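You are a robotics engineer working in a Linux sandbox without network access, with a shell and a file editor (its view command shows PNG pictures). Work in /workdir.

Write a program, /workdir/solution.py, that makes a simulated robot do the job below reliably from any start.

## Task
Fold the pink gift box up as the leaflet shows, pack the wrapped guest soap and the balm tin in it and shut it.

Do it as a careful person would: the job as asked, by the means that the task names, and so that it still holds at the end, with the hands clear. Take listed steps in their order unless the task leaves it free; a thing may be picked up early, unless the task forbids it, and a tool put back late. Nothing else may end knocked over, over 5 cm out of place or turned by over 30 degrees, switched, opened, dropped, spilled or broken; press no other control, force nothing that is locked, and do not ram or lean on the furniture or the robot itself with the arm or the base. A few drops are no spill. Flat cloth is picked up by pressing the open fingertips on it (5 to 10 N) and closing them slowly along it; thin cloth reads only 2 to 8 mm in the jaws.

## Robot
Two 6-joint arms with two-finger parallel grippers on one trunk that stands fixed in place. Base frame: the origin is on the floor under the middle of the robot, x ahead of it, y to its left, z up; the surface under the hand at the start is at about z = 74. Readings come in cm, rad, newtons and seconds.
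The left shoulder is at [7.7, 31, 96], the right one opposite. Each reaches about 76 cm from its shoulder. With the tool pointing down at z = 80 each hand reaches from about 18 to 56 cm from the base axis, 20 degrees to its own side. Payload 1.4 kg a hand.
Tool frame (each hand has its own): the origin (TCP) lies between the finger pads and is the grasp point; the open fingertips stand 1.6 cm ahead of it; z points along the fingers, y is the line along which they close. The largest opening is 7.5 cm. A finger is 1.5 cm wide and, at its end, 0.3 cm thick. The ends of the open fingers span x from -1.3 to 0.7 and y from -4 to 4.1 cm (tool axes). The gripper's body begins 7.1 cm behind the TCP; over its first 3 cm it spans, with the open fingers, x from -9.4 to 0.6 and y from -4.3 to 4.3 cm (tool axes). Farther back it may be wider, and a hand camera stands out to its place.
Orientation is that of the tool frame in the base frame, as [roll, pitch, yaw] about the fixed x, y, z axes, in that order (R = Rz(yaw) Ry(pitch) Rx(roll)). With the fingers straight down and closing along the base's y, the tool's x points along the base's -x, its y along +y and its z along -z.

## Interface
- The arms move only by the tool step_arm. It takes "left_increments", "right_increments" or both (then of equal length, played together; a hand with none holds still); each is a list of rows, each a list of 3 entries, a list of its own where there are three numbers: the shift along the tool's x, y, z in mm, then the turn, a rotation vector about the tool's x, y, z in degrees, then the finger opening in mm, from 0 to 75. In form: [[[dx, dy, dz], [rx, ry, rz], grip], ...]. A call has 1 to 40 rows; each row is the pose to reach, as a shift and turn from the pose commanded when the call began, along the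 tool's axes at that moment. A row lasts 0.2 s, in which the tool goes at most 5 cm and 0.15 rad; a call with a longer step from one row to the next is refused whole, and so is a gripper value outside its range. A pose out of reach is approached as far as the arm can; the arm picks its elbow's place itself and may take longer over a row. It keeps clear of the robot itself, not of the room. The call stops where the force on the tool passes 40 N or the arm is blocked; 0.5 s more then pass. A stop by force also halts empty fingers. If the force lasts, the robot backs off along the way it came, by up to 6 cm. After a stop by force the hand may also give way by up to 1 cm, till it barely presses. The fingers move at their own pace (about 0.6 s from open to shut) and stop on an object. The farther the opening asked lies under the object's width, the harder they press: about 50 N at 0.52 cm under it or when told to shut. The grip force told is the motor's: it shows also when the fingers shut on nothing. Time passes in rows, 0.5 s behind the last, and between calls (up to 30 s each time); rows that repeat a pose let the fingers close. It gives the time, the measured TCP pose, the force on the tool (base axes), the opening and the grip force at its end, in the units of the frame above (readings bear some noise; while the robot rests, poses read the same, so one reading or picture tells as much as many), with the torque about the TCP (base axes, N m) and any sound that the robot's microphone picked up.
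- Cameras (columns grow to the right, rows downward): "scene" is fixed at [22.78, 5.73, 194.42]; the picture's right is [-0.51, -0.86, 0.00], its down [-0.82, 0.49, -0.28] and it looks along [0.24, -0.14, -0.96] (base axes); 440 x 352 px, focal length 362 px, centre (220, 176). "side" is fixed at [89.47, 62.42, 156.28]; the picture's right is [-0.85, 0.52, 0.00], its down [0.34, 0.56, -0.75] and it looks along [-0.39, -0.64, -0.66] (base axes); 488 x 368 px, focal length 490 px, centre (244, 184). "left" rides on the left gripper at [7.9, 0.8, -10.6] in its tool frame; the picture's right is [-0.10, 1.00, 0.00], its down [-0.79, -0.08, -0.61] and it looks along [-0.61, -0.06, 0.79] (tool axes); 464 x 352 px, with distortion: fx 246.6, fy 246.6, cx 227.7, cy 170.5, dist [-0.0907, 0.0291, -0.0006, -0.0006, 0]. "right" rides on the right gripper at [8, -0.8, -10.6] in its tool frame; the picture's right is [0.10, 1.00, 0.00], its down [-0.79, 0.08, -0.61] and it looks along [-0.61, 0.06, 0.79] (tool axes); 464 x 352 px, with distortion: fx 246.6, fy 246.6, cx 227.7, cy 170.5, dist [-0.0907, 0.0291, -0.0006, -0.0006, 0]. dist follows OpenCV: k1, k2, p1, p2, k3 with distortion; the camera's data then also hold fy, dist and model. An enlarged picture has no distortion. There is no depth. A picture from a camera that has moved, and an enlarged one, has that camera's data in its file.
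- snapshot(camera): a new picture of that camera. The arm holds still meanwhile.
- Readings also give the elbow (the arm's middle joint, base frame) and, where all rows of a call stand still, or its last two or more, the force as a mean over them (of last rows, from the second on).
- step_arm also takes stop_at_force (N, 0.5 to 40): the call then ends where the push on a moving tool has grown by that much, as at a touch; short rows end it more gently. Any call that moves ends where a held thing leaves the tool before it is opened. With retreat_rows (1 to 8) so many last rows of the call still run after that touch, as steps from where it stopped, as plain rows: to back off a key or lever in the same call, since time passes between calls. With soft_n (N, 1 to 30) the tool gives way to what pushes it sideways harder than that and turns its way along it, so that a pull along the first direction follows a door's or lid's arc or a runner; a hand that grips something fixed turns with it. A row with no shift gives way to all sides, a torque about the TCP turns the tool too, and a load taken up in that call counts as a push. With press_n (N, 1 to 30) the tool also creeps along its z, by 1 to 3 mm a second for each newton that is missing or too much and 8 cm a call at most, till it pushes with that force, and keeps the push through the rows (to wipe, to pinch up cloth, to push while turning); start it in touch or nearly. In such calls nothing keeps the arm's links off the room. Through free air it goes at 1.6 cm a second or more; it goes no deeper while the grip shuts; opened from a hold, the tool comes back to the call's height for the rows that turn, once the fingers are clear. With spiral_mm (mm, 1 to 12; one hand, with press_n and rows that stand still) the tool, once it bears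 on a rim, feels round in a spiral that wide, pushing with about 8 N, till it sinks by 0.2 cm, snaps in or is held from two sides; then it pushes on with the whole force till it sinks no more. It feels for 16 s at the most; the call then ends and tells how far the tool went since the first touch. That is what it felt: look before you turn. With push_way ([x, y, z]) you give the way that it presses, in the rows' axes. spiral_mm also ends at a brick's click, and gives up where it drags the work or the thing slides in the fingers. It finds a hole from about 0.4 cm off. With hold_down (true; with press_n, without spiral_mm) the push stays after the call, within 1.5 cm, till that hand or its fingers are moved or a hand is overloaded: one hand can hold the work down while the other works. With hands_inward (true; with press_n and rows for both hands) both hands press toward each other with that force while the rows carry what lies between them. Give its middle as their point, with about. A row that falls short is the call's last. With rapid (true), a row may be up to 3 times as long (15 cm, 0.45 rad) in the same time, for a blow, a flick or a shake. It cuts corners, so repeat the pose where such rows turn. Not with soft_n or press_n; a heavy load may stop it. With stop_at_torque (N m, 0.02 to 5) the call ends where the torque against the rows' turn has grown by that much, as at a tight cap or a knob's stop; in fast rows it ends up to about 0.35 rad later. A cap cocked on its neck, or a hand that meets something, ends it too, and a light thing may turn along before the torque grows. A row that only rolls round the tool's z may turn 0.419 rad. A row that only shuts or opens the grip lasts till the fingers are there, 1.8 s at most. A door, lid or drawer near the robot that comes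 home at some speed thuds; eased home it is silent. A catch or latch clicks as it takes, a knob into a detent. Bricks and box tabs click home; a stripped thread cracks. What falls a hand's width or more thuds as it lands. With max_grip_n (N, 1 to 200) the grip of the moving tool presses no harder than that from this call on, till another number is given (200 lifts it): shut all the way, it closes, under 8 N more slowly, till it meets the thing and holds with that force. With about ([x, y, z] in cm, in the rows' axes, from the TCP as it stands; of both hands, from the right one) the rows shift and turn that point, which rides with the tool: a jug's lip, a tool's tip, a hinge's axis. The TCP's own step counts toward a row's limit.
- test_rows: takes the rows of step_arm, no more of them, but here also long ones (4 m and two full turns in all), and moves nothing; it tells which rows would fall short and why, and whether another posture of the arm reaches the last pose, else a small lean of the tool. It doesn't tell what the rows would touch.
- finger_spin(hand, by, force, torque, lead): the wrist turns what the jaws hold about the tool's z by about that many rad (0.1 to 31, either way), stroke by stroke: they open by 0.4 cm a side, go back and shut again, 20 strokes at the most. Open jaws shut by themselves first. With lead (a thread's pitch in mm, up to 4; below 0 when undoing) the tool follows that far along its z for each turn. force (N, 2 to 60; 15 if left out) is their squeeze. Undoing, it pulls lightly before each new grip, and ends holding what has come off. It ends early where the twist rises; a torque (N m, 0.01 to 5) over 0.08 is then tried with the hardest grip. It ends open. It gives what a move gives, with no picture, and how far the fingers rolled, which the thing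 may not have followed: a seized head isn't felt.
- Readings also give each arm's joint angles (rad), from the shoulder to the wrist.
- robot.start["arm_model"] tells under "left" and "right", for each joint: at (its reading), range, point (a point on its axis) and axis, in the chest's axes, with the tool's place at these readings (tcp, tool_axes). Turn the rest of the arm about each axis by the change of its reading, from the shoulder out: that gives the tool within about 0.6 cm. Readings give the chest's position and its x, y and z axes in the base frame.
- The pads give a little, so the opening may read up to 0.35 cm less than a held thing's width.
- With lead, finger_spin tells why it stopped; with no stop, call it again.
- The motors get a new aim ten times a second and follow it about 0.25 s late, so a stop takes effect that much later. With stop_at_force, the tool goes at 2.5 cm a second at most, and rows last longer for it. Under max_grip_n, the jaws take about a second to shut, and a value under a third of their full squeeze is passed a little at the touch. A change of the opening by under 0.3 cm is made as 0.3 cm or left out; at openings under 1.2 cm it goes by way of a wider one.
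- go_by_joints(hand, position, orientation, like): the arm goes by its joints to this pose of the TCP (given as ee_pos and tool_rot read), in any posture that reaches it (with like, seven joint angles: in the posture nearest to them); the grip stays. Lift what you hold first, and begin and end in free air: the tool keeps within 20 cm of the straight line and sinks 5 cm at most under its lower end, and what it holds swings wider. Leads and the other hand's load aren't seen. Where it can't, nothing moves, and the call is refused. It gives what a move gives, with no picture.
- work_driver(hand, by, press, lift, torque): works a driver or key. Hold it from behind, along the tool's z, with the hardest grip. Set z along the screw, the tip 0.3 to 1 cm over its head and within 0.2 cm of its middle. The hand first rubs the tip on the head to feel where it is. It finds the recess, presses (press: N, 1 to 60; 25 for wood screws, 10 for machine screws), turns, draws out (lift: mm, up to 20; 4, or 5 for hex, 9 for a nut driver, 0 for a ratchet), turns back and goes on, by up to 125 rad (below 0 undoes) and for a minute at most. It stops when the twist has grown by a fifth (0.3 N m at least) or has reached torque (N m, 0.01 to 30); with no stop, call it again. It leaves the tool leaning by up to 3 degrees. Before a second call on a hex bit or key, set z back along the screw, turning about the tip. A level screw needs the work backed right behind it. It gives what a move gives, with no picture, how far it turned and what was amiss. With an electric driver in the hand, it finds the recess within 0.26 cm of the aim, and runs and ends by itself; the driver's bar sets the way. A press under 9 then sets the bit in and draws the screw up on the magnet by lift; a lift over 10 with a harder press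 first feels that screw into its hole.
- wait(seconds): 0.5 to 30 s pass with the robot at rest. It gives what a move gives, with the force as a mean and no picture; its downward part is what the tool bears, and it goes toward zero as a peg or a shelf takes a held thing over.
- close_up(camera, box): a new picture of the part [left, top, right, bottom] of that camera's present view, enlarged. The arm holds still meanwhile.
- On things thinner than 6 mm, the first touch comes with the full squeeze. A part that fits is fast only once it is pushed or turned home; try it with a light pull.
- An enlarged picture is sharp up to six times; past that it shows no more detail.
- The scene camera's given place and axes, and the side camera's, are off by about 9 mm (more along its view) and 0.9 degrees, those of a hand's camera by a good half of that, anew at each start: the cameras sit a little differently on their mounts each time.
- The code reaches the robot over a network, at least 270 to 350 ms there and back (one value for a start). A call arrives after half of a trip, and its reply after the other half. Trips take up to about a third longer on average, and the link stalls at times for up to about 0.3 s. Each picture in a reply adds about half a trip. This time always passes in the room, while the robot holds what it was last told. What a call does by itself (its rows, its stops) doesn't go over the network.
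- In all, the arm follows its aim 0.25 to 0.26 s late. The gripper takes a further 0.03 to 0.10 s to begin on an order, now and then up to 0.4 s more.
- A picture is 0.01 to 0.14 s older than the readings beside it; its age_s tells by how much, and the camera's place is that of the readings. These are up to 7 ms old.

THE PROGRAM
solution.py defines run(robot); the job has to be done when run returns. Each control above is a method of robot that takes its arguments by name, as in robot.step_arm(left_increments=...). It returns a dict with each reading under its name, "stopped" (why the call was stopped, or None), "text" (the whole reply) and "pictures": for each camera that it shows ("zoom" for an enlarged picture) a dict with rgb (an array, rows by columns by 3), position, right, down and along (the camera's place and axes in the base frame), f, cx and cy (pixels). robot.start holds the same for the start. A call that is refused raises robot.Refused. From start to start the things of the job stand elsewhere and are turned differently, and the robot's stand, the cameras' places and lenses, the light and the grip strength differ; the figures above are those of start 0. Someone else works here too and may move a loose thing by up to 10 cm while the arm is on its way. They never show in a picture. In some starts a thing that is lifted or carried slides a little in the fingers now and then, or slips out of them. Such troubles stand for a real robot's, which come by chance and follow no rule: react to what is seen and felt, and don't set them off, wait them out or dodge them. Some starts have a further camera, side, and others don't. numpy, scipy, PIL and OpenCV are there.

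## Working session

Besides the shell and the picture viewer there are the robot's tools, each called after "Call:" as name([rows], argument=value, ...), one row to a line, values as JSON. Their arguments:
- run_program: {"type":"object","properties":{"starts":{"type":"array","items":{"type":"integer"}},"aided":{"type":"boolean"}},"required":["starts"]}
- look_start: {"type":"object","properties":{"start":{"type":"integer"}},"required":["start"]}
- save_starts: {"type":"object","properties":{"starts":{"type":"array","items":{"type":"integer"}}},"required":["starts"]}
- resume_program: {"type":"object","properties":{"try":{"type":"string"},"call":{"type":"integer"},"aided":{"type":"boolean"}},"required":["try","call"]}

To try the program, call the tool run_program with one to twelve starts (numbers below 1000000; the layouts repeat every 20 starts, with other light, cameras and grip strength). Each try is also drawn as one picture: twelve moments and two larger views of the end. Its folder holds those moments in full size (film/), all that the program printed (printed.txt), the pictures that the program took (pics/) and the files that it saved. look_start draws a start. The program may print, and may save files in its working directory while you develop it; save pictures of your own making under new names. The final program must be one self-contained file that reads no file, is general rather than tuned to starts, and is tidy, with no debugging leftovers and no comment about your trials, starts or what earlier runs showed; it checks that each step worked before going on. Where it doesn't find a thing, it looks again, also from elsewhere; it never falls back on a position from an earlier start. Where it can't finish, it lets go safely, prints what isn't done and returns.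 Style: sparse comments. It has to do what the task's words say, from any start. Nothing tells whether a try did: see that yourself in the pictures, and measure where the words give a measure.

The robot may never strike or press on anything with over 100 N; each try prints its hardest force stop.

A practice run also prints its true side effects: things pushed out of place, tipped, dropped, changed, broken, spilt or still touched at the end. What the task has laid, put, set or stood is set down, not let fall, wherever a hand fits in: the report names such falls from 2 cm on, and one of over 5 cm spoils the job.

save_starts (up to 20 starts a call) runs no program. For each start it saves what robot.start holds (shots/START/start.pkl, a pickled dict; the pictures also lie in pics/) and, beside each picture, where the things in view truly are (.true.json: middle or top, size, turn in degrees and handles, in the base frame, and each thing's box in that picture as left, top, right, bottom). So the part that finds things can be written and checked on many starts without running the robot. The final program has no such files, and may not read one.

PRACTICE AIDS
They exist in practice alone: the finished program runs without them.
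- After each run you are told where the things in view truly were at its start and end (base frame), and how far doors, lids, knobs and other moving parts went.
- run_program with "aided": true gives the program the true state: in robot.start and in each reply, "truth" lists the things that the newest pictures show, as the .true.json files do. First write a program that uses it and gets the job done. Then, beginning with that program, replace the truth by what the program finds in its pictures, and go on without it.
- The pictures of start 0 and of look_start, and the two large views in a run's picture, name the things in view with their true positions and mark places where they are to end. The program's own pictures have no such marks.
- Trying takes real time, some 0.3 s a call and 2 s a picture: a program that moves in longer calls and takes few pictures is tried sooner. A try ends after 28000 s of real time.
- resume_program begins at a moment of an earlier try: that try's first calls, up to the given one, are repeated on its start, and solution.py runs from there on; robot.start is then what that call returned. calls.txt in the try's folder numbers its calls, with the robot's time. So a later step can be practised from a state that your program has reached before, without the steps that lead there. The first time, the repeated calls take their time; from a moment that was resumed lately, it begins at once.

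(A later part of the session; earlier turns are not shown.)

```bash
cd /workdir; cat src/55_plan.py
```

```text
# ---------------------------------------------------------------- choosing hand poses
# Each kind of room is scored so that 1 is ample and 0 is none.

UP = np.array([0, 0, 1.0])
TURNS = np.array([rz(azimuth) @ ry(-tilt) @ rz(spin - azimuth) @ DOWN
                  for tilt, n in ((0, 1), (12, 6), (24, 12), (36, 16), (48, 20), (60, 24), (72, 24))
                  for azimuth in np.arange(n) * 360 / n for spin in range(0, 360, 18)])


def any_turn(point):
    poses = np.tile(shift(*point), (len(TURNS), 1, 1))
    poses[:, :3, :3] = TURNS
    return poses


def card_gap(points, state):
    columns = np.ascontiguousarray(points.reshape(-1, 3).T, np.float32)
    square = np.full(columns.shape[1], np.inf, np.float32)
    for T, (normals, limits) in zip(inv(panel_frames(state)), BOUNDS):
        planes = np.float32(np.r_[T[2:3], normals @ T[:2] - limits[:, None] * T[3]])
        beyond = planes[:, :3] @ columns + planes[:, 3:]
        square = np.minimum(square, beyond[0] ** 2 + beyond[1:].max(0).clip(0) ** 2)
    return np.sqrt(square).reshape(points.shape[:-1]) - CARD / 2


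def block_gap(points, block):
    middle, half = block.mean(0), np.ptp(block, axis=0) / 2
    return np.sqrt(sum((abs(points[..., i] - middle[i]) - half[i]).clip(0) ** 2 for i in range(3)))


def robot_room(arm, poses, grip, others):
    """The room that each pose leaves to the joints' limits, to the robot's trunk and to other things."""
    centres, radii = arm.balls(poses, grip)
    mirrored = np.concatenate([centres[:, :-4, :1], abs(centres[:, :-4, 1:2]), centres[:, :-4, 2:]], -1)
    trunk = np.min([block_gap(mirrored, block) for block in (TRUNK, SHOULDER, MAST)], 0) - radii[:-4]
    things = np.full(len(poses), 2.0)
    if others is not None:
        sizes = np.ceil(others[:, 3] / 0.5) * 0.5
        distance = np.min([cKDTree(others[sizes == size, :3]).query(centres, distance_upper_bound=size + 10)[0] - size
                           for size in np.unique(sizes)], 0)
        things = np.minimum(((distance - radii).min(1) - 0.5) / 2.5, 2)
    things = np.minimum(things, (arm.table.gap(centres) - radii).min(1) / 2)
    return np.array([arm.joints(poses)[1] / 0.25, (trunk.min(1) - 0.5) / 3, things])


def rooms(arm, poses, grip, states, others=None, spare=0.0, force=0 * UP):
    """As robot_room, and also the room to the card and the table."""
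    room = robot_room(arm, arm.told(poses, force, 0 * UP), grip, others)
    if norm(force) > 1:
        room = np.minimum(room, robot_room(arm, poses, grip, others))
        room[0] = np.minimum(room[0], (0.36 - arm.give(arm.joints(poses)[0], force, 0 * UP)[1]) / 0.1)
    centres, radii = arm.balls(poses, grip)
    hand = hand_balls(grip)
    behind = np.r_[-hand[:, 2], [20] * (len(radii) - len(hand))]
    gap = np.min([centres[..., 2] - TABLE] + [card_gap(centres, state) for state in states], 0) - radii
    card = (gap + 0.3 * (spare == 0)) / (np.clip(0.15 * behind, 0.2, 1.5) + spare)
    return np.r_[room, [card[:, (behind > 1.2) | (spare > 0)].min(1)]]


def strain(room):
    return np.exp(-3 * np.clip(room, -3, 1.3)).sum(0)


class Way:
    """A stage of a motion: the poses that would do, the box's states meanwhile, the opening and the pushes.

    The hand may turn so far from the stage before; with no turn it keeps its place in the list of poses."""

    def __init__(self, poses, states, grip=0.0, pushes=(), turn=28.0, extra=0.0):
        self.poses, self.states, self.grip, self.pushes, self.turn = np.array(poses), states, grip, pushes, turn
        self.force = sum((force for force, _ in pushes), 0 * UP)
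        self.extra = extra + 0.01 * norm(np.cross(self.poses[:, :3, 2], self.force), axis=1)

    def step(self, T):
        step = Step(T, self.grip)
        for force, point in self.pushes:
            step = step.push(force, T[:3, 3] if point is None else point)
        return step


def choose(arm, ways, others=None, count=None):
    """The steps through the ways that leave the most room, and those rooms; the others stay for so many ways."""
    stages = []
    for way in ways:
        room = arm.joints(way.poses)[1]
        keep = (room > 0.03) | (len(room) < 100) | (room == room.max())
        poses, spare = way.poses[keep], 0.6 * (not stages and len(ways) > 1)
        others = None if len(stages) == count else others
        room = rooms(arm, poses, way.grip, way.states, others, spare, way.force)
        total, link = strain(room) + way.extra[keep], None
        if stages:
            before, _, so_far, _ = stages[-1]
            trace = before[:, :3, :3].reshape(-1, 9) @ poses[:, :3, :3].reshape(-1, 9).T
            angle = np.degrees(np.arccos(np.clip((trace - 1) / 2, -1, 1)))
            sums = so_far[:, None] + 0.003 * angle + 0.1 * np.maximum(angle - way.turn, 0) ** 2
            if not way.turn:
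                sums = so_far[:, None] + 1e6 * (1 - np.eye(len(poses)))
            total, link = total + sums.min(0), sums.argmin(0)
        stages.append((poses, room, total, link))
    i, steps, report = np.argmin(total), [], []
    for way, (poses, room, _, link) in zip(ways[::-1], stages[::-1]):
        steps.insert(0, way.step(poses[i]))
        report.insert(0, room[:, i])
        i = None if link is None else link[i]
    return steps, np.array(report)


def varied(way, T):
    """The way with a pose turned a little about the fingertips in many ways."""
    poses = np.tile(T, (250, 1, 1))
    poses[1:, :3, :3] = rmat(np.random.default_rng(0).normal(0, 0.11, (249, 3))) @ T[:3, :3]
    return Way(poses, way.states, way.grip, way.pushes)


def swept(arm, steps):
    """The balls of an arm at all these steps, thinned out, with more room round its links."""
    balls = []
    for step in steps:
        centres, radii = arm.balls(np.array([step.pose, arm.told(step.pose, step.force, step.torque)]), step.grip)
        radii[-11:] += 1.5
        balls += [np.c_[c, radii] for c in centres]
    balls = np.concatenate(balls)
    return balls[np.unique(np.round(balls / (1.5, 1.5, 1.5, 0.7)), axis=0, return_index=True)[1]]


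def crossings(paths, grip, state):
    """Whether the fingers pass through the card anywhere along each of these rows of poses."""
    balls = hand_balls(grip)
    points, crossed = spread(paths, balls[balls[:, 2] > -6, :3]), np.zeros(len(paths), bool)
    for T, (normals, limits) in zip(panel_frames(state), BOUNDS):
        local = (points - T[:3, 3]) @ T[:3, :3]
        a, b = local[:, :-1], local[:, 1:]
        at = np.nonzero(a[..., 2] * b[..., 2] < 0)
        met = a[at] + (b[at] - a[at]) * (a[at][:, 2] / (a[at][:, 2] - b[at][:, 2]))[:, None]
        crossed[at[0][(met[:, :2] @ normals.T - limits).max(1) < 0.4]] = True
    return crossed


def way_out(arm, T, grip, state, others):
    """Poses that lead from T into open air on a few straight lines, with the most room."""
    best = [(0.0, [T])]
    for length in 2, 3, 5:
        if rooms(arm, best[0][1][-1][None], grip, [state], others, 4.0)[2:].min() > 0.9:
            break
        paths = []
        for _, (*_, end) in best:
            moves = np.r_[BALL[BALL[:, 2] >= 0], [-end[:3, 2]], 0.6 * BALL[BALL[:, 2] >= 0] - end[:3, 2]]
            moves *= length / norm(moves, axis=1)[:, None]
            shares = np.linspace(0, 1, 4)
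            for turn in np.r_[[0 * UP], 0.05 * length * np.array([np.cross(UP, end[:3, 2])])]:
                paths += [[pose(R @ end[:3, :3], end[:3, 3] + t * move) for t, R in zip(shares, rmat(np.outer(shares, turn)))]
                          for move in moves]
        paths = np.array(paths)
        room = rooms(arm, paths[:, 1:].reshape(-1, 4, 4), grip, [state], others, length / 3)
        cost = (strain(room) + 3 * (room[0] < 0.15) + 30 * np.clip(0.2 - room[3], 0, 0.5)).reshape(-1, 3) @ (1, 1, 2)
        cost += 20 * crossings(paths, grip, state) - 0.01 * (paths[:, -1, :3, 3] - T[:3, 3]) @ (UP - T[:3, 2])
        cost += np.repeat([cost for cost, _ in best], len(paths) // len(best))
        best = [(cost[i], best[i * len(best) // len(paths)][1] + [paths[i, -1]]) for i in np.argsort(cost)[:5]]
    return best[0][1]


def route(arm, start, goal, grip, state, others):
    """Poses that lead through the air from one step to another."""
    leave, arrive = (way_out(arm, step.pose, step.grip, state, others) for step in (start, goal))
    qa, qb = arm.joints(leave[-1])[0], arm.joints(arrive[-1])[0]
    t = np.linspace(0, 1, 17)[1:-1, None]
    random, bends, best = np.random.default_rng(0), np.zeros((1, 2, 6)), None
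    for scatter in (0.5, 0.4, 0.25, 0.15, 0.1):
        qs = qa + t * (qb - qa) + bends[:, :1] * np.sin(np.pi * t) + bends[:, 1:] * np.sin(2 * np.pi * t)
        poses = arm.chain(np.clip(qs, arm.range[:, 0] + 0.15, arm.range[:, 1] - 0.15).reshape(-1, 6))[0] @ TIP
        room = rooms(arm, poses, grip, [state], others, 1.5)
        room, poses = room.reshape(4, len(bends), -1), poses.reshape(len(bends), -1, 4, 4)
        room[0] *= 3
        room[3, crossings(poses, grip, state), 0] = -0.5
        i = np.argmin(strain(room).sum(1) + 0.2 * (bends ** 2).sum((1, 2)))
        best, least = poses[i], room[1:, i].min()
        if least > 0.75:
            break
        bends = bends[i] + scatter * random.normal(size=(40, 2, 6)) * (np.arange(40) > 0)[:, None, None] * [[1], [0.4]]
    if least < 0.2:
        raise Trouble('no free way was found for the %s arm' % arm.name)
    return leave, list(best), arrive[::-1]


def watch_step(arm, points, state, others, scene_eye, heading, slope=42):
    """A step from which the hand's camera sees the points, and that leaves the scene camera's view of them free."""
    centre = (points.min(0) + points.max(0)) / 2
    ideal = 15 + 1.25 * norm(points - centre, axis=1).max()
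    eye = inv(TIP) @ arm.mount
    sight = eye[:3, :3] @ (0, -sin(14), cos(14))
    miss = np.degrees(np.arccos(np.clip(TURNS @ sight @ (rz(heading) @ ry(slope))[:, 0], -1, 1)))
    near, distances = np.argsort(miss)[:500], ideal * np.array([0.8, 1, 1.2])
    poses = np.concatenate([any_turn(centre)[near] @ shift(*-(eye[:3, 3] + d * sight)) for d in distances])
    cost = np.tile((miss[near] / 35) ** 2, 3) + np.repeat([0.2, 0, 0.15], len(near))
    keep = np.argsort(cost + 10 * np.maximum(0, 0.2 - arm.joints(poses)[1]))[:300]
    poses, cost = poses[keep], cost[keep]
    centres, radii = arm.balls(poses, 7.5)
    rays = points[::1 + len(points) // 24] - scene_eye
    rays /= norm(rays, axis=1)[:, None]
    aside = np.sum((centres - scene_eye) ** 2, -1)[..., None] - ((centres - scene_eye) @ rays.T) ** 2
    hidden = (aside < (radii[:, None] + 1.5) ** 2).any(1).mean(1)
    return Step(poses[np.argmin(cost + 3 * hidden + 4 * strain(rooms(arm, poses, 7.5, [state], others, 4.0)))], 7.5)
```

```bash
cd /workdir; cat src/80_steps.py
```

```text
# ---------------------------------------------------------------- the job

STATIONS = {'back': (39, -15, -100), 'front': (41, -13, -62), 'sides': (38, -21, 0), 'gifts': (36, -6, 0), 'lid': (40, -14, 0)}
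SIDE_PARTS = ('outer', 'top', 'inner', 'front ear', 'back ear')


def far_grips(k):
    return -k * np.array([2, 4, 6])


class Job(Bench):
    def __init__(self, rig, blank, table):
        super().__init__(rig, blank, table)
        self.done, self.tries = set(), Counter()
        self.gifts = {gift.name: gift for gift in (Gift('tin', (5, 5, 1.8), (-0.3, -3.9), range(0, 360, 20)),
                                                   Gift('soap', (7, 4.5, 2), (-0.3, 2.9), (0, 180)))}

    def loose(self):
        locked = [side for side in 'LR' if 'top' + side in self.done]
        fast = ['front', 'back'] * bool(locked) + [part + side for part in SIDE_PARTS for side in locked]
        return [name for name in NAMES[1:] if name not in fast]

    def next_step(self):
        """The first step that the box still needs, as a method and what it works on."""
        s = self.state
        if max(s[name] for name in NAMES if 'ear' in name) < 40:
            for wall in 'back', 'front':
                if s[wall] > 72:
                    self.done.add(wall)
                if s[wall] < 25:
                    return self.raise_wall, wall
                if s[wall] < 55 or wall not in self.done:
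                    return self.crease_wall, wall
        for side in 'LR':
            for ear in 'front ear' + side, 'back ear' + side:
                if s[ear] < 68 and s['outer' + side] < 25:
                    return self.fold_ear, ear
        for side in 'LR':
            if s['outer' + side] < 25:
                return self.raise_side, 'outer' + side
            if s['top' + side] + s['inner' + side] < 150:
                return self.roll_side, 'inner' + side
            if 'top' + side not in self.done:
                return (self.lock_side, 'top' + side) if 'inner' + side in self.done else (self.pinch_side, 'inner' + side)
        for name in self.gifts:
            if name not in self.done:
                return self.pack, name
        if s['lid'] < 30:
            for wing in 'wingL', 'wingR':
                if s[wing] < 78:
                    return self.fold_wing, wing
            return self.lower_lid, 'lid'
        if s['tuck'] < 38:
            return self.crease_tuck, 'tuck'
        if s['lid'] < 68:
            return self.tuck_in, 'tuck'
        if s['lid'] < 88 or 'lid' not in self.done:
            return self.press_lid, 'lid'

    def run(self):
        while self.next_step():
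            step, name = self.next_step()
            self.failures = self.tries[step.__name__, name]
            self.tries[step.__name__, name] += 1
            if self.failures >= (10 if name in self.gifts else 7):
                raise Trouble('%s (%s) did not work' % (step.__name__.replace('_', ' '), name))
            try:
                step(name)
            except Trouble as trouble:
                print('Trying again, as', trouble)
                self.back_off()
            self.observe()

    def remaining(self):
        parts = {'folding': {'topL', 'topR'} <= self.done, **{'packing the ' + name: name in self.done for name in self.gifts}, 'shutting the lid': False}
        return ', '.join(part for part, done in parts.items() if not done)

    def withdraw(self):
        """Takes both hands clear of the box."""
        for _ in range(2):
            try:
                return self.rest(*self.rig.arms)
            except Trouble:
                self.back_off()

    def ready(self, task, station):
        """Moves the box where a task has room; returns the task."""
        self.bring(lambda state: [task(state)], STATIONS[station])
        return task(self.state)

    def wall_tasks(self, state, name):
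        """The tasks that raise the back or the front wall and crease it."""
        state = {**state, 'back': min(state['back'], 80)}
        k = 1 if state['yaw'] < 0 else -1
        worker, v, near, clear = {
            'back': (self.right, 0, floor_spots((0, -2, -3.5), (0,)), floor_spots((-3.2, -3.9), (-4, -1, 2))),
            'front': (self.hand(k), 2.5 * k, floor_spots((-2, 0, 2), (-2 * k, -3.5 * k)), floor_spots((1, 2.5), (-2 * k, -4 * k)))}[name]
        over, flat = wall_ways({**state, name: state[name] if state[name] > 25 else 45}, name, 1.2 * v)
        return [Task(worker, raise_ways(state, name, v), near), Task(worker, over + flat, clear, len(over), 13)][int(state[name] > 25):]

    def raise_wall(self, name):
        self.bring(lambda state: self.wall_tasks(state, name), STATIONS[name])
        self.work(self.wall_tasks(self.state, name)[0], **{name: 45})

    def raise_side(self, name):
        k = side_of(name)
        spots = floor_spots((-2, 0), (-2 * k, -5 * k))
        self.work(self.ready(lambda s: Task(self.hand(k), raise_ways(s, name), spots), 'sides'), **{name: 45})

    def crease_wall(self, name):
        """Presses a raised wall nearly flat, so that it stays upright."""
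        task = self.ready(lambda state: self.wall_tasks(state, name)[-1], name)
        steps = self.begin(task)
        self.expect(**{name: 141})
        self.follow(task.worker, steps[:task.held - 1], feel=True)
        self.let_go()
        self.rest(self.rig.other(task.worker))
        self.follow(task.worker, steps[task.held - 1:task.held])
        if name == 'back' and self.state['lid'] > -3:
            self.lean_lid(self.rig.other(task.worker))
        self.expect(**{name: 88})
        self.follow(task.worker, steps[task.held:])

    def lean_lid(self, arm):
        self.expect(back=150)
        steps, _ = choose(arm, lean_ways(self.state, 0), self.in_the_way(arm))
        self.go(arm, steps[0])
        self.expect(lid=-6)
        self.follow(arm, steps[1:])
        self.rest(arm)

    def fold_ear(self, name):
        k = side_of(name)

        def task(state):
            if 'front' in name:
                return Task(self.hand(k), ear_ways({**state, 'front': UPRIGHT}, name), far_grips(k), force=14)
            return Task(self.hand(k), ear_ways(state, name), floor_spots((-3, 0), (0, -2 * k)), force=22)

        self.work(self.ready(task, 'sides'), True, **{name: 85})

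    def roll_side(self, name):
        """Rolls a raised side over its ears and eases its tabs into the slots; the first side needs the walls stood up."""
        k, first = side_of(name), not self.done & {'topL', 'topR'}

        def task(state):
            before = upright_ways({**state, 'front': 90}, k) if first else []
            return Task(self.hand(k), before + roll_ways({**state, 'front': 90, 'back': 90}, k), far_grips(k), force=14)

        task = self.ready(task, 'sides')
        worker, steps = task.worker, self.begin(task)
        if first:
            count = len(upright_ways(self.state, k)) - 1
            self.follow(worker, steps[:count], 0.6)
            self.expect(front=90, back=90)
            self.go(worker, steps[count])
            steps = steps[count + 1:]
        self.expect(**{part + name[-1]: 90 for part in SIDE_PARTS})
        self.follow(worker, steps, 0.6)
        self.squeeze(worker, steps[-1].pose, name)

    def squeeze(self, arm, T, name):
        """Pinches a rolled wall shut, eases off and draws it down, so that its tabs go into the slots."""
        self.rig.heard, shut = '', 0
        for _ in range(7):
            self.rig.play({arm: [Step(T, 0)] * 6}, max_grip_n=200)
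            self.rig.play({arm: [Step(T, 0, -3 * UP)] * 5}, max_grip_n=10)
            if arm.squeeze > 20:
                self.rig.play({arm: [Step(T, 0)] * 2 + [Step(T, 1.3)] * 3}, max_grip_n=200)
                continue
            shut += arm.width < 1.05
            for force in (5, 8, 11) if shut else (5,):
                if 'click' not in self.rig.heard:
                    self.rig.play({arm: [Step(T, 0, -force * UP)] * 5}, max_grip_n=4)
            if shut > 2 or 'click' in self.rig.heard:
                break
        self.rig.play({arm: [Step(T, 0, -4 * UP), *[Step(T, 2.8, -4 * UP)] * 3]}, max_grip_n=200)
        self.done |= {name, 'tabs' + name[-1]} if 'click' in self.rig.heard else {name}
        self.must({arm: [Step(shift(z=7) @ T)]})
        self.let_go()

    def pinch_side(self, name):
        k = side_of(name)
        task = self.ready(lambda s: Task(self.hand(k), [astride(s, k, 2.8, 7), astride(s, k, 2.8)], far_grips(k), force=14), 'sides')
        steps = self.begin(task)
        self.follow(task.worker, steps, 1.0)
        self.squeeze(task.worker, steps[-1].pose, name)

    def lock_side(self, name):
        """Presses a rolled wall down till its tabs click home."""
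        k = side_of(name)
        worker = self.hand(k)
        (press,), _ = choose(worker, [strip_way(self.state, k)], self.in_the_way(worker))
        self.go(worker, Step(shift(z=1.5) @ press.pose, 0))
        self.confirm()
        self.rig.heard = ''
        self.must({worker: [Step(press.pose)]}, pace=0.7)
        for share in 0.2, 0.4, 0.55, 0.7, 0.85, 1.0:
            if not self.rig.move({worker: [Step(press.pose, 0, share * press.force)]}):
                break
            if norm((worker.now() - press.pose)[:3, 3]) > 1.8:
                raise Trouble('the finger slid off the wall')
        if 'click' in self.rig.heard or 'tabs' + name[-1] in self.done:
            self.done.add(name)
            self.expect(front=90, back=90, **{part + name[-1]: 90 for part in SIDE_PARTS})
        self.done.discard('inner' + name[-1])
        self.must({worker: [Step(press.pose), Step(shift(z=3) @ press.pose)]})

    def grip_costs(self, arm, poses, gift, rises):
        """For each grip and turn, the strain of the hand at these poses and so far above them."""
        grip, states, each = gift.size[1] + 1, [self.state, {**self.state, 'lid': self.state['lid'] + 3}], poses.reshape(-1, 4, 4)
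        room = [rooms(arm, shift(z=rise) @ each, grip, states) for rise in rises]
        room[0][2] = room[-1][2]
        cost = strain(np.min(room, 0))
        for other in self.gifts.values():
            if other is not gift and other.pose is not None:
                tips = spread(inv(other.pose) @ each, cuboid((0,), (-grip / 2, grip / 2), (0,)))
                cost += np.clip(1.6 - (abs(tips) - other.size / 2)[..., :2].max(-1).min(-1), 0, 1.6) ** 2
        return cost.reshape(poses.shape[:2])

    def spot(self, gift, views, centre, reach, cell=0.25):
        """Updates the poses of the gifts that the views show near the centre; tells whether this gift is among them."""
        for some in [views] + [[view] for view in views if len(views) > 1]:
            found = {one: one.find(some, np.r_[centre[:2], TABLE + 0.4], reach, cell) for one in self.gifts.values()}
            sure = [one for one, (score, T) in found.items()
                    if score > 0.58 and all(score >= rival or norm((P - T)[:3, 3]) > 3.5 for rival, P in found.values())]
            if gift in sure:
                for one in sure:
                    one.pose = found[one][1]
                return True
        return False

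    def search(self, gift):
        """Looks for a gift where it last was, then on the tray, on the way to the box and all round the box."""
        box = box_axes(self.state)[:3, 3]
        places = [gift.pose[:3, 3]] if gift.pose is not None else []
        places += self.table.trays + [(tray + box) / 2 for tray in self.table.trays] + [box + (0, v, 0) for v in (20, 0, -15)]
        for centre in places:
            inside = norm(centre - box) < 8
            self.watch(self.left, centre + cuboid((-9, 9), (-9, 9), (0,)), self.state['yaw'] - 30 if inside else 0, 65)
            if self.spot(gift, [self.rig.look_down(centre, 44), self.rig.look(self.left)], centre, 8 if inside else 18):
                return
            self.rest(self.right)
        raise Trouble('the %s was not found' % gift.name)

    def stowed(self, gift):
        """Whether a gift lies about in its berth, clear of where the wings and the tuck will come."""
        u, v, _ = apply(inv(box_axes(self.state)) @ gift.pose, gift.outline).T
        astray = abs(v.mean() - gift.berth[1]) > 0.4 + 0.7 * self.tries['pack', gift.name]
        return -4.8 < u.min() and u.max() < 6 and abs(v).max() < 7.2 and not astray

    def pack(self, name):
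        """Takes a gift from where it lies and sets it down in the box; then sees that all packed so far lies right."""
        gift = self.gifts[name]
        self.search(gift)
        self.transfer(gift, self.approach(gift))
        packed = [gift] + [other for other in self.gifts.values() if other.name in self.done]
        self.observe()
        for one in packed:
            self.done.discard(one.name)
            self.search(one)
            if self.stowed(one):
                self.done.add(one.name)

    def opening(self, gift):
        return gift.size[1] + 1.3 if in_box(self.state, gift.pose) else 7.2

    def approach(self, gift):
        """Brings the box into reach and a hand over a gift; returns that hand's arm."""
        costs = {arm: GRIP_COST + self.grip_costs(arm, gift.picks(), gift, (0, 5)).min(1) for arm in self.rig.arms}
        arm = min(costs, key=lambda arm: costs[arm].min() - 0.2 * arm.side)
        good = costs[arm] < costs[arm].min() + 0.6
        if not in_box(self.state, gift.pose):
            self.bring(lambda s: [Task(arm, [Way(gift.places(s)[good].reshape(-1, 4, 4), [s], gift.size[1] + 1)])], STATIONS['gifts'])
        self.rest(self.rig.other(arm))
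        for _ in range(4):
            before = gift.pose[:3, 3]
            self.go(arm, Step(shift(z=6) @ self.trip(arm, gift)[0], self.opening(gift)))
            if not self.spot(gift, [self.rig.look(arm)], before, 6, 0.15):
                self.search(gift)
            elif norm(gift.pose[:3, 3] - before) < 1.5:
                return arm
        raise Trouble('the %s did not stay in sight' % gift.name)

    def transfer(self, gift, arm):
        def bear(poses, pace):
            self.must({arm: [Step(T) for T in poses]}, pace=pace, hold=2, max_grip_n=30)
            if abs(arm.width - gift.size[1]) > 0.6:
                raise Trouble('the %s was not held' % gift.name)

        self.has_moved(1.2)
        pick, path, place = self.trip(arm, gift)
        berth = inv(box_axes(self.state)) @ place
        above = Step(shift(z=3.5) @ pick, self.opening(gift))
        self.must({arm: [above]}, free=True)
        self.settle(arm, [], above)
        self.must({arm: [Step(pick)]}, pace=0.8, hold=2)
        try:
            self.must({arm: [Step(pick, 0)]}, hold=5, max_grip_n=30)
            bear([pick], 1.0)
            bear(path[:1], 0.9)
            if self.has_moved(1.2):
                path = ferry(pick, box_axes(self.state) @ berth, self.state)
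            bear(path[1:], 2.5)
            self.has_moved(1.8)
            place = box_axes(self.state) @ berth
            bear([shift(z=(path[-1] - place)[2, 3]) @ place, shift(z=-0.4) @ place], 0.9)
            gift.pose = box_axes(self.state) @ shift(*gift.berth, CARD)
            self.must({arm: [Step(shift(z=-0.2) @ place, gift.size[1] + 0.9)]}, hold=4)
        finally:
            self.rig.play({arm: [arm.step]}, max_grip_n=200)
        self.must({arm: [Step(shift(z=9) @ place)]}, pace=1.2)

    def trip(self, arm, gift):
        """The hand's pose to pick a gift, its poses on the way to the box and its pose to set the gift down."""
        picks, places = gift.picks(), gift.places(self.state)
        first, last = self.grip_costs(arm, picks, gift, (0, 5)), self.grip_costs(arm, places, gift, (0, 4, 9))
        roll = abs(arm.joints(picks)[0][:, :, None, 5] - arm.joints(places)[0][:, None, :, 5])
        cost, options = GRIP_COST[:, None, None] + first[:, :, None] + last[:, None] + 0.05 * roll ** 2, []
        for g, i, j in zip(*np.unravel_index(np.argsort(cost, axis=None)[:25], cost.shape)):
            path = ferry(picks[g, i], places[g, j], self.state)
            room = rooms(arm, path, gift.size[1], [self.state], self.in_the_way(arm))
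            options.append((cost[g, i, j] + strain(room.min(1)), (picks[g, i], path, places[g, j])))
        return min(options, key=lambda option: option[0])[1]

    def wing_tasks(self, state, name):
        """The tasks that turn a wing part of the way and push it home."""
        k, turned = side_of(name), state[name] > 38
        ways = [twist_ways(state, name), wing_ways(state if turned else {**state, name: 50}, name)][int(turned):]
        return [Task(self.hand(k), some, k * np.array([-7, -5, -2.5, 0])) for some in ways]

    def fold_wing(self, name):
        self.bring(lambda state: self.wing_tasks(state, name), STATIONS['lid'])
        task, *more = self.wing_tasks(self.state, name)
        if not more:
            return self.work(task, True, **{name: 90})
        down, *steps = self.begin(task)
        self.follow(task.worker, [down])
        self.must({task.worker: [Step(down.pose, 0)]}, hold=4)
        if not 0.1 < task.worker.width < 0.6:
            raise Trouble('the wing was not gripped')
        self.expect(**{name: 50})
        self.follow(task.worker, steps)
        self.let_go()

    def closing(self, state):
        """The three tasks that shut the lid."""
        return [Task(self.right, ways, rim_spots(1), force=22) for ways in (
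            lower_ways(state, 3), tuck_ways({**state, 'lid': 48}, 4), tuck_in_ways({**state, 'lid': 46, 'tuck': 53}, 3))]

    def lower_lid(self, _):
        self.bring(self.closing, STATIONS['lid'])
        self.work(self.closing(self.state)[0], True, lid=48, wingL=90, wingR=90)

    def crease_tuck(self, _):
        self.work(Task(self.right, tuck_ways(self.state, 4), rim_spots(1), force=22), True, lid=46, tuck=53)

    def tuck_in(self, _):
        """Guides the tuck in; the holding hand leaves before the lid can catch it."""
        steps = self.begin(Task(self.right, tuck_in_ways(self.state, 3), rim_spots(1), force=22))
        self.expect(lid=91, tuck=88)
        self.follow(self.right, steps[:-5])
        self.let_go()
        self.follow(self.right, steps[-5:])

    def press_lid(self, name):
        steps, _ = choose(self.right, lid_ways(self.state), self.in_the_way(self.right))
        self.go(self.right, steps[0])
        self.confirm()
        self.expect(lid=91, tuck=88)
        self.follow(self.right, steps[1:])
        self.done.add(name)
```

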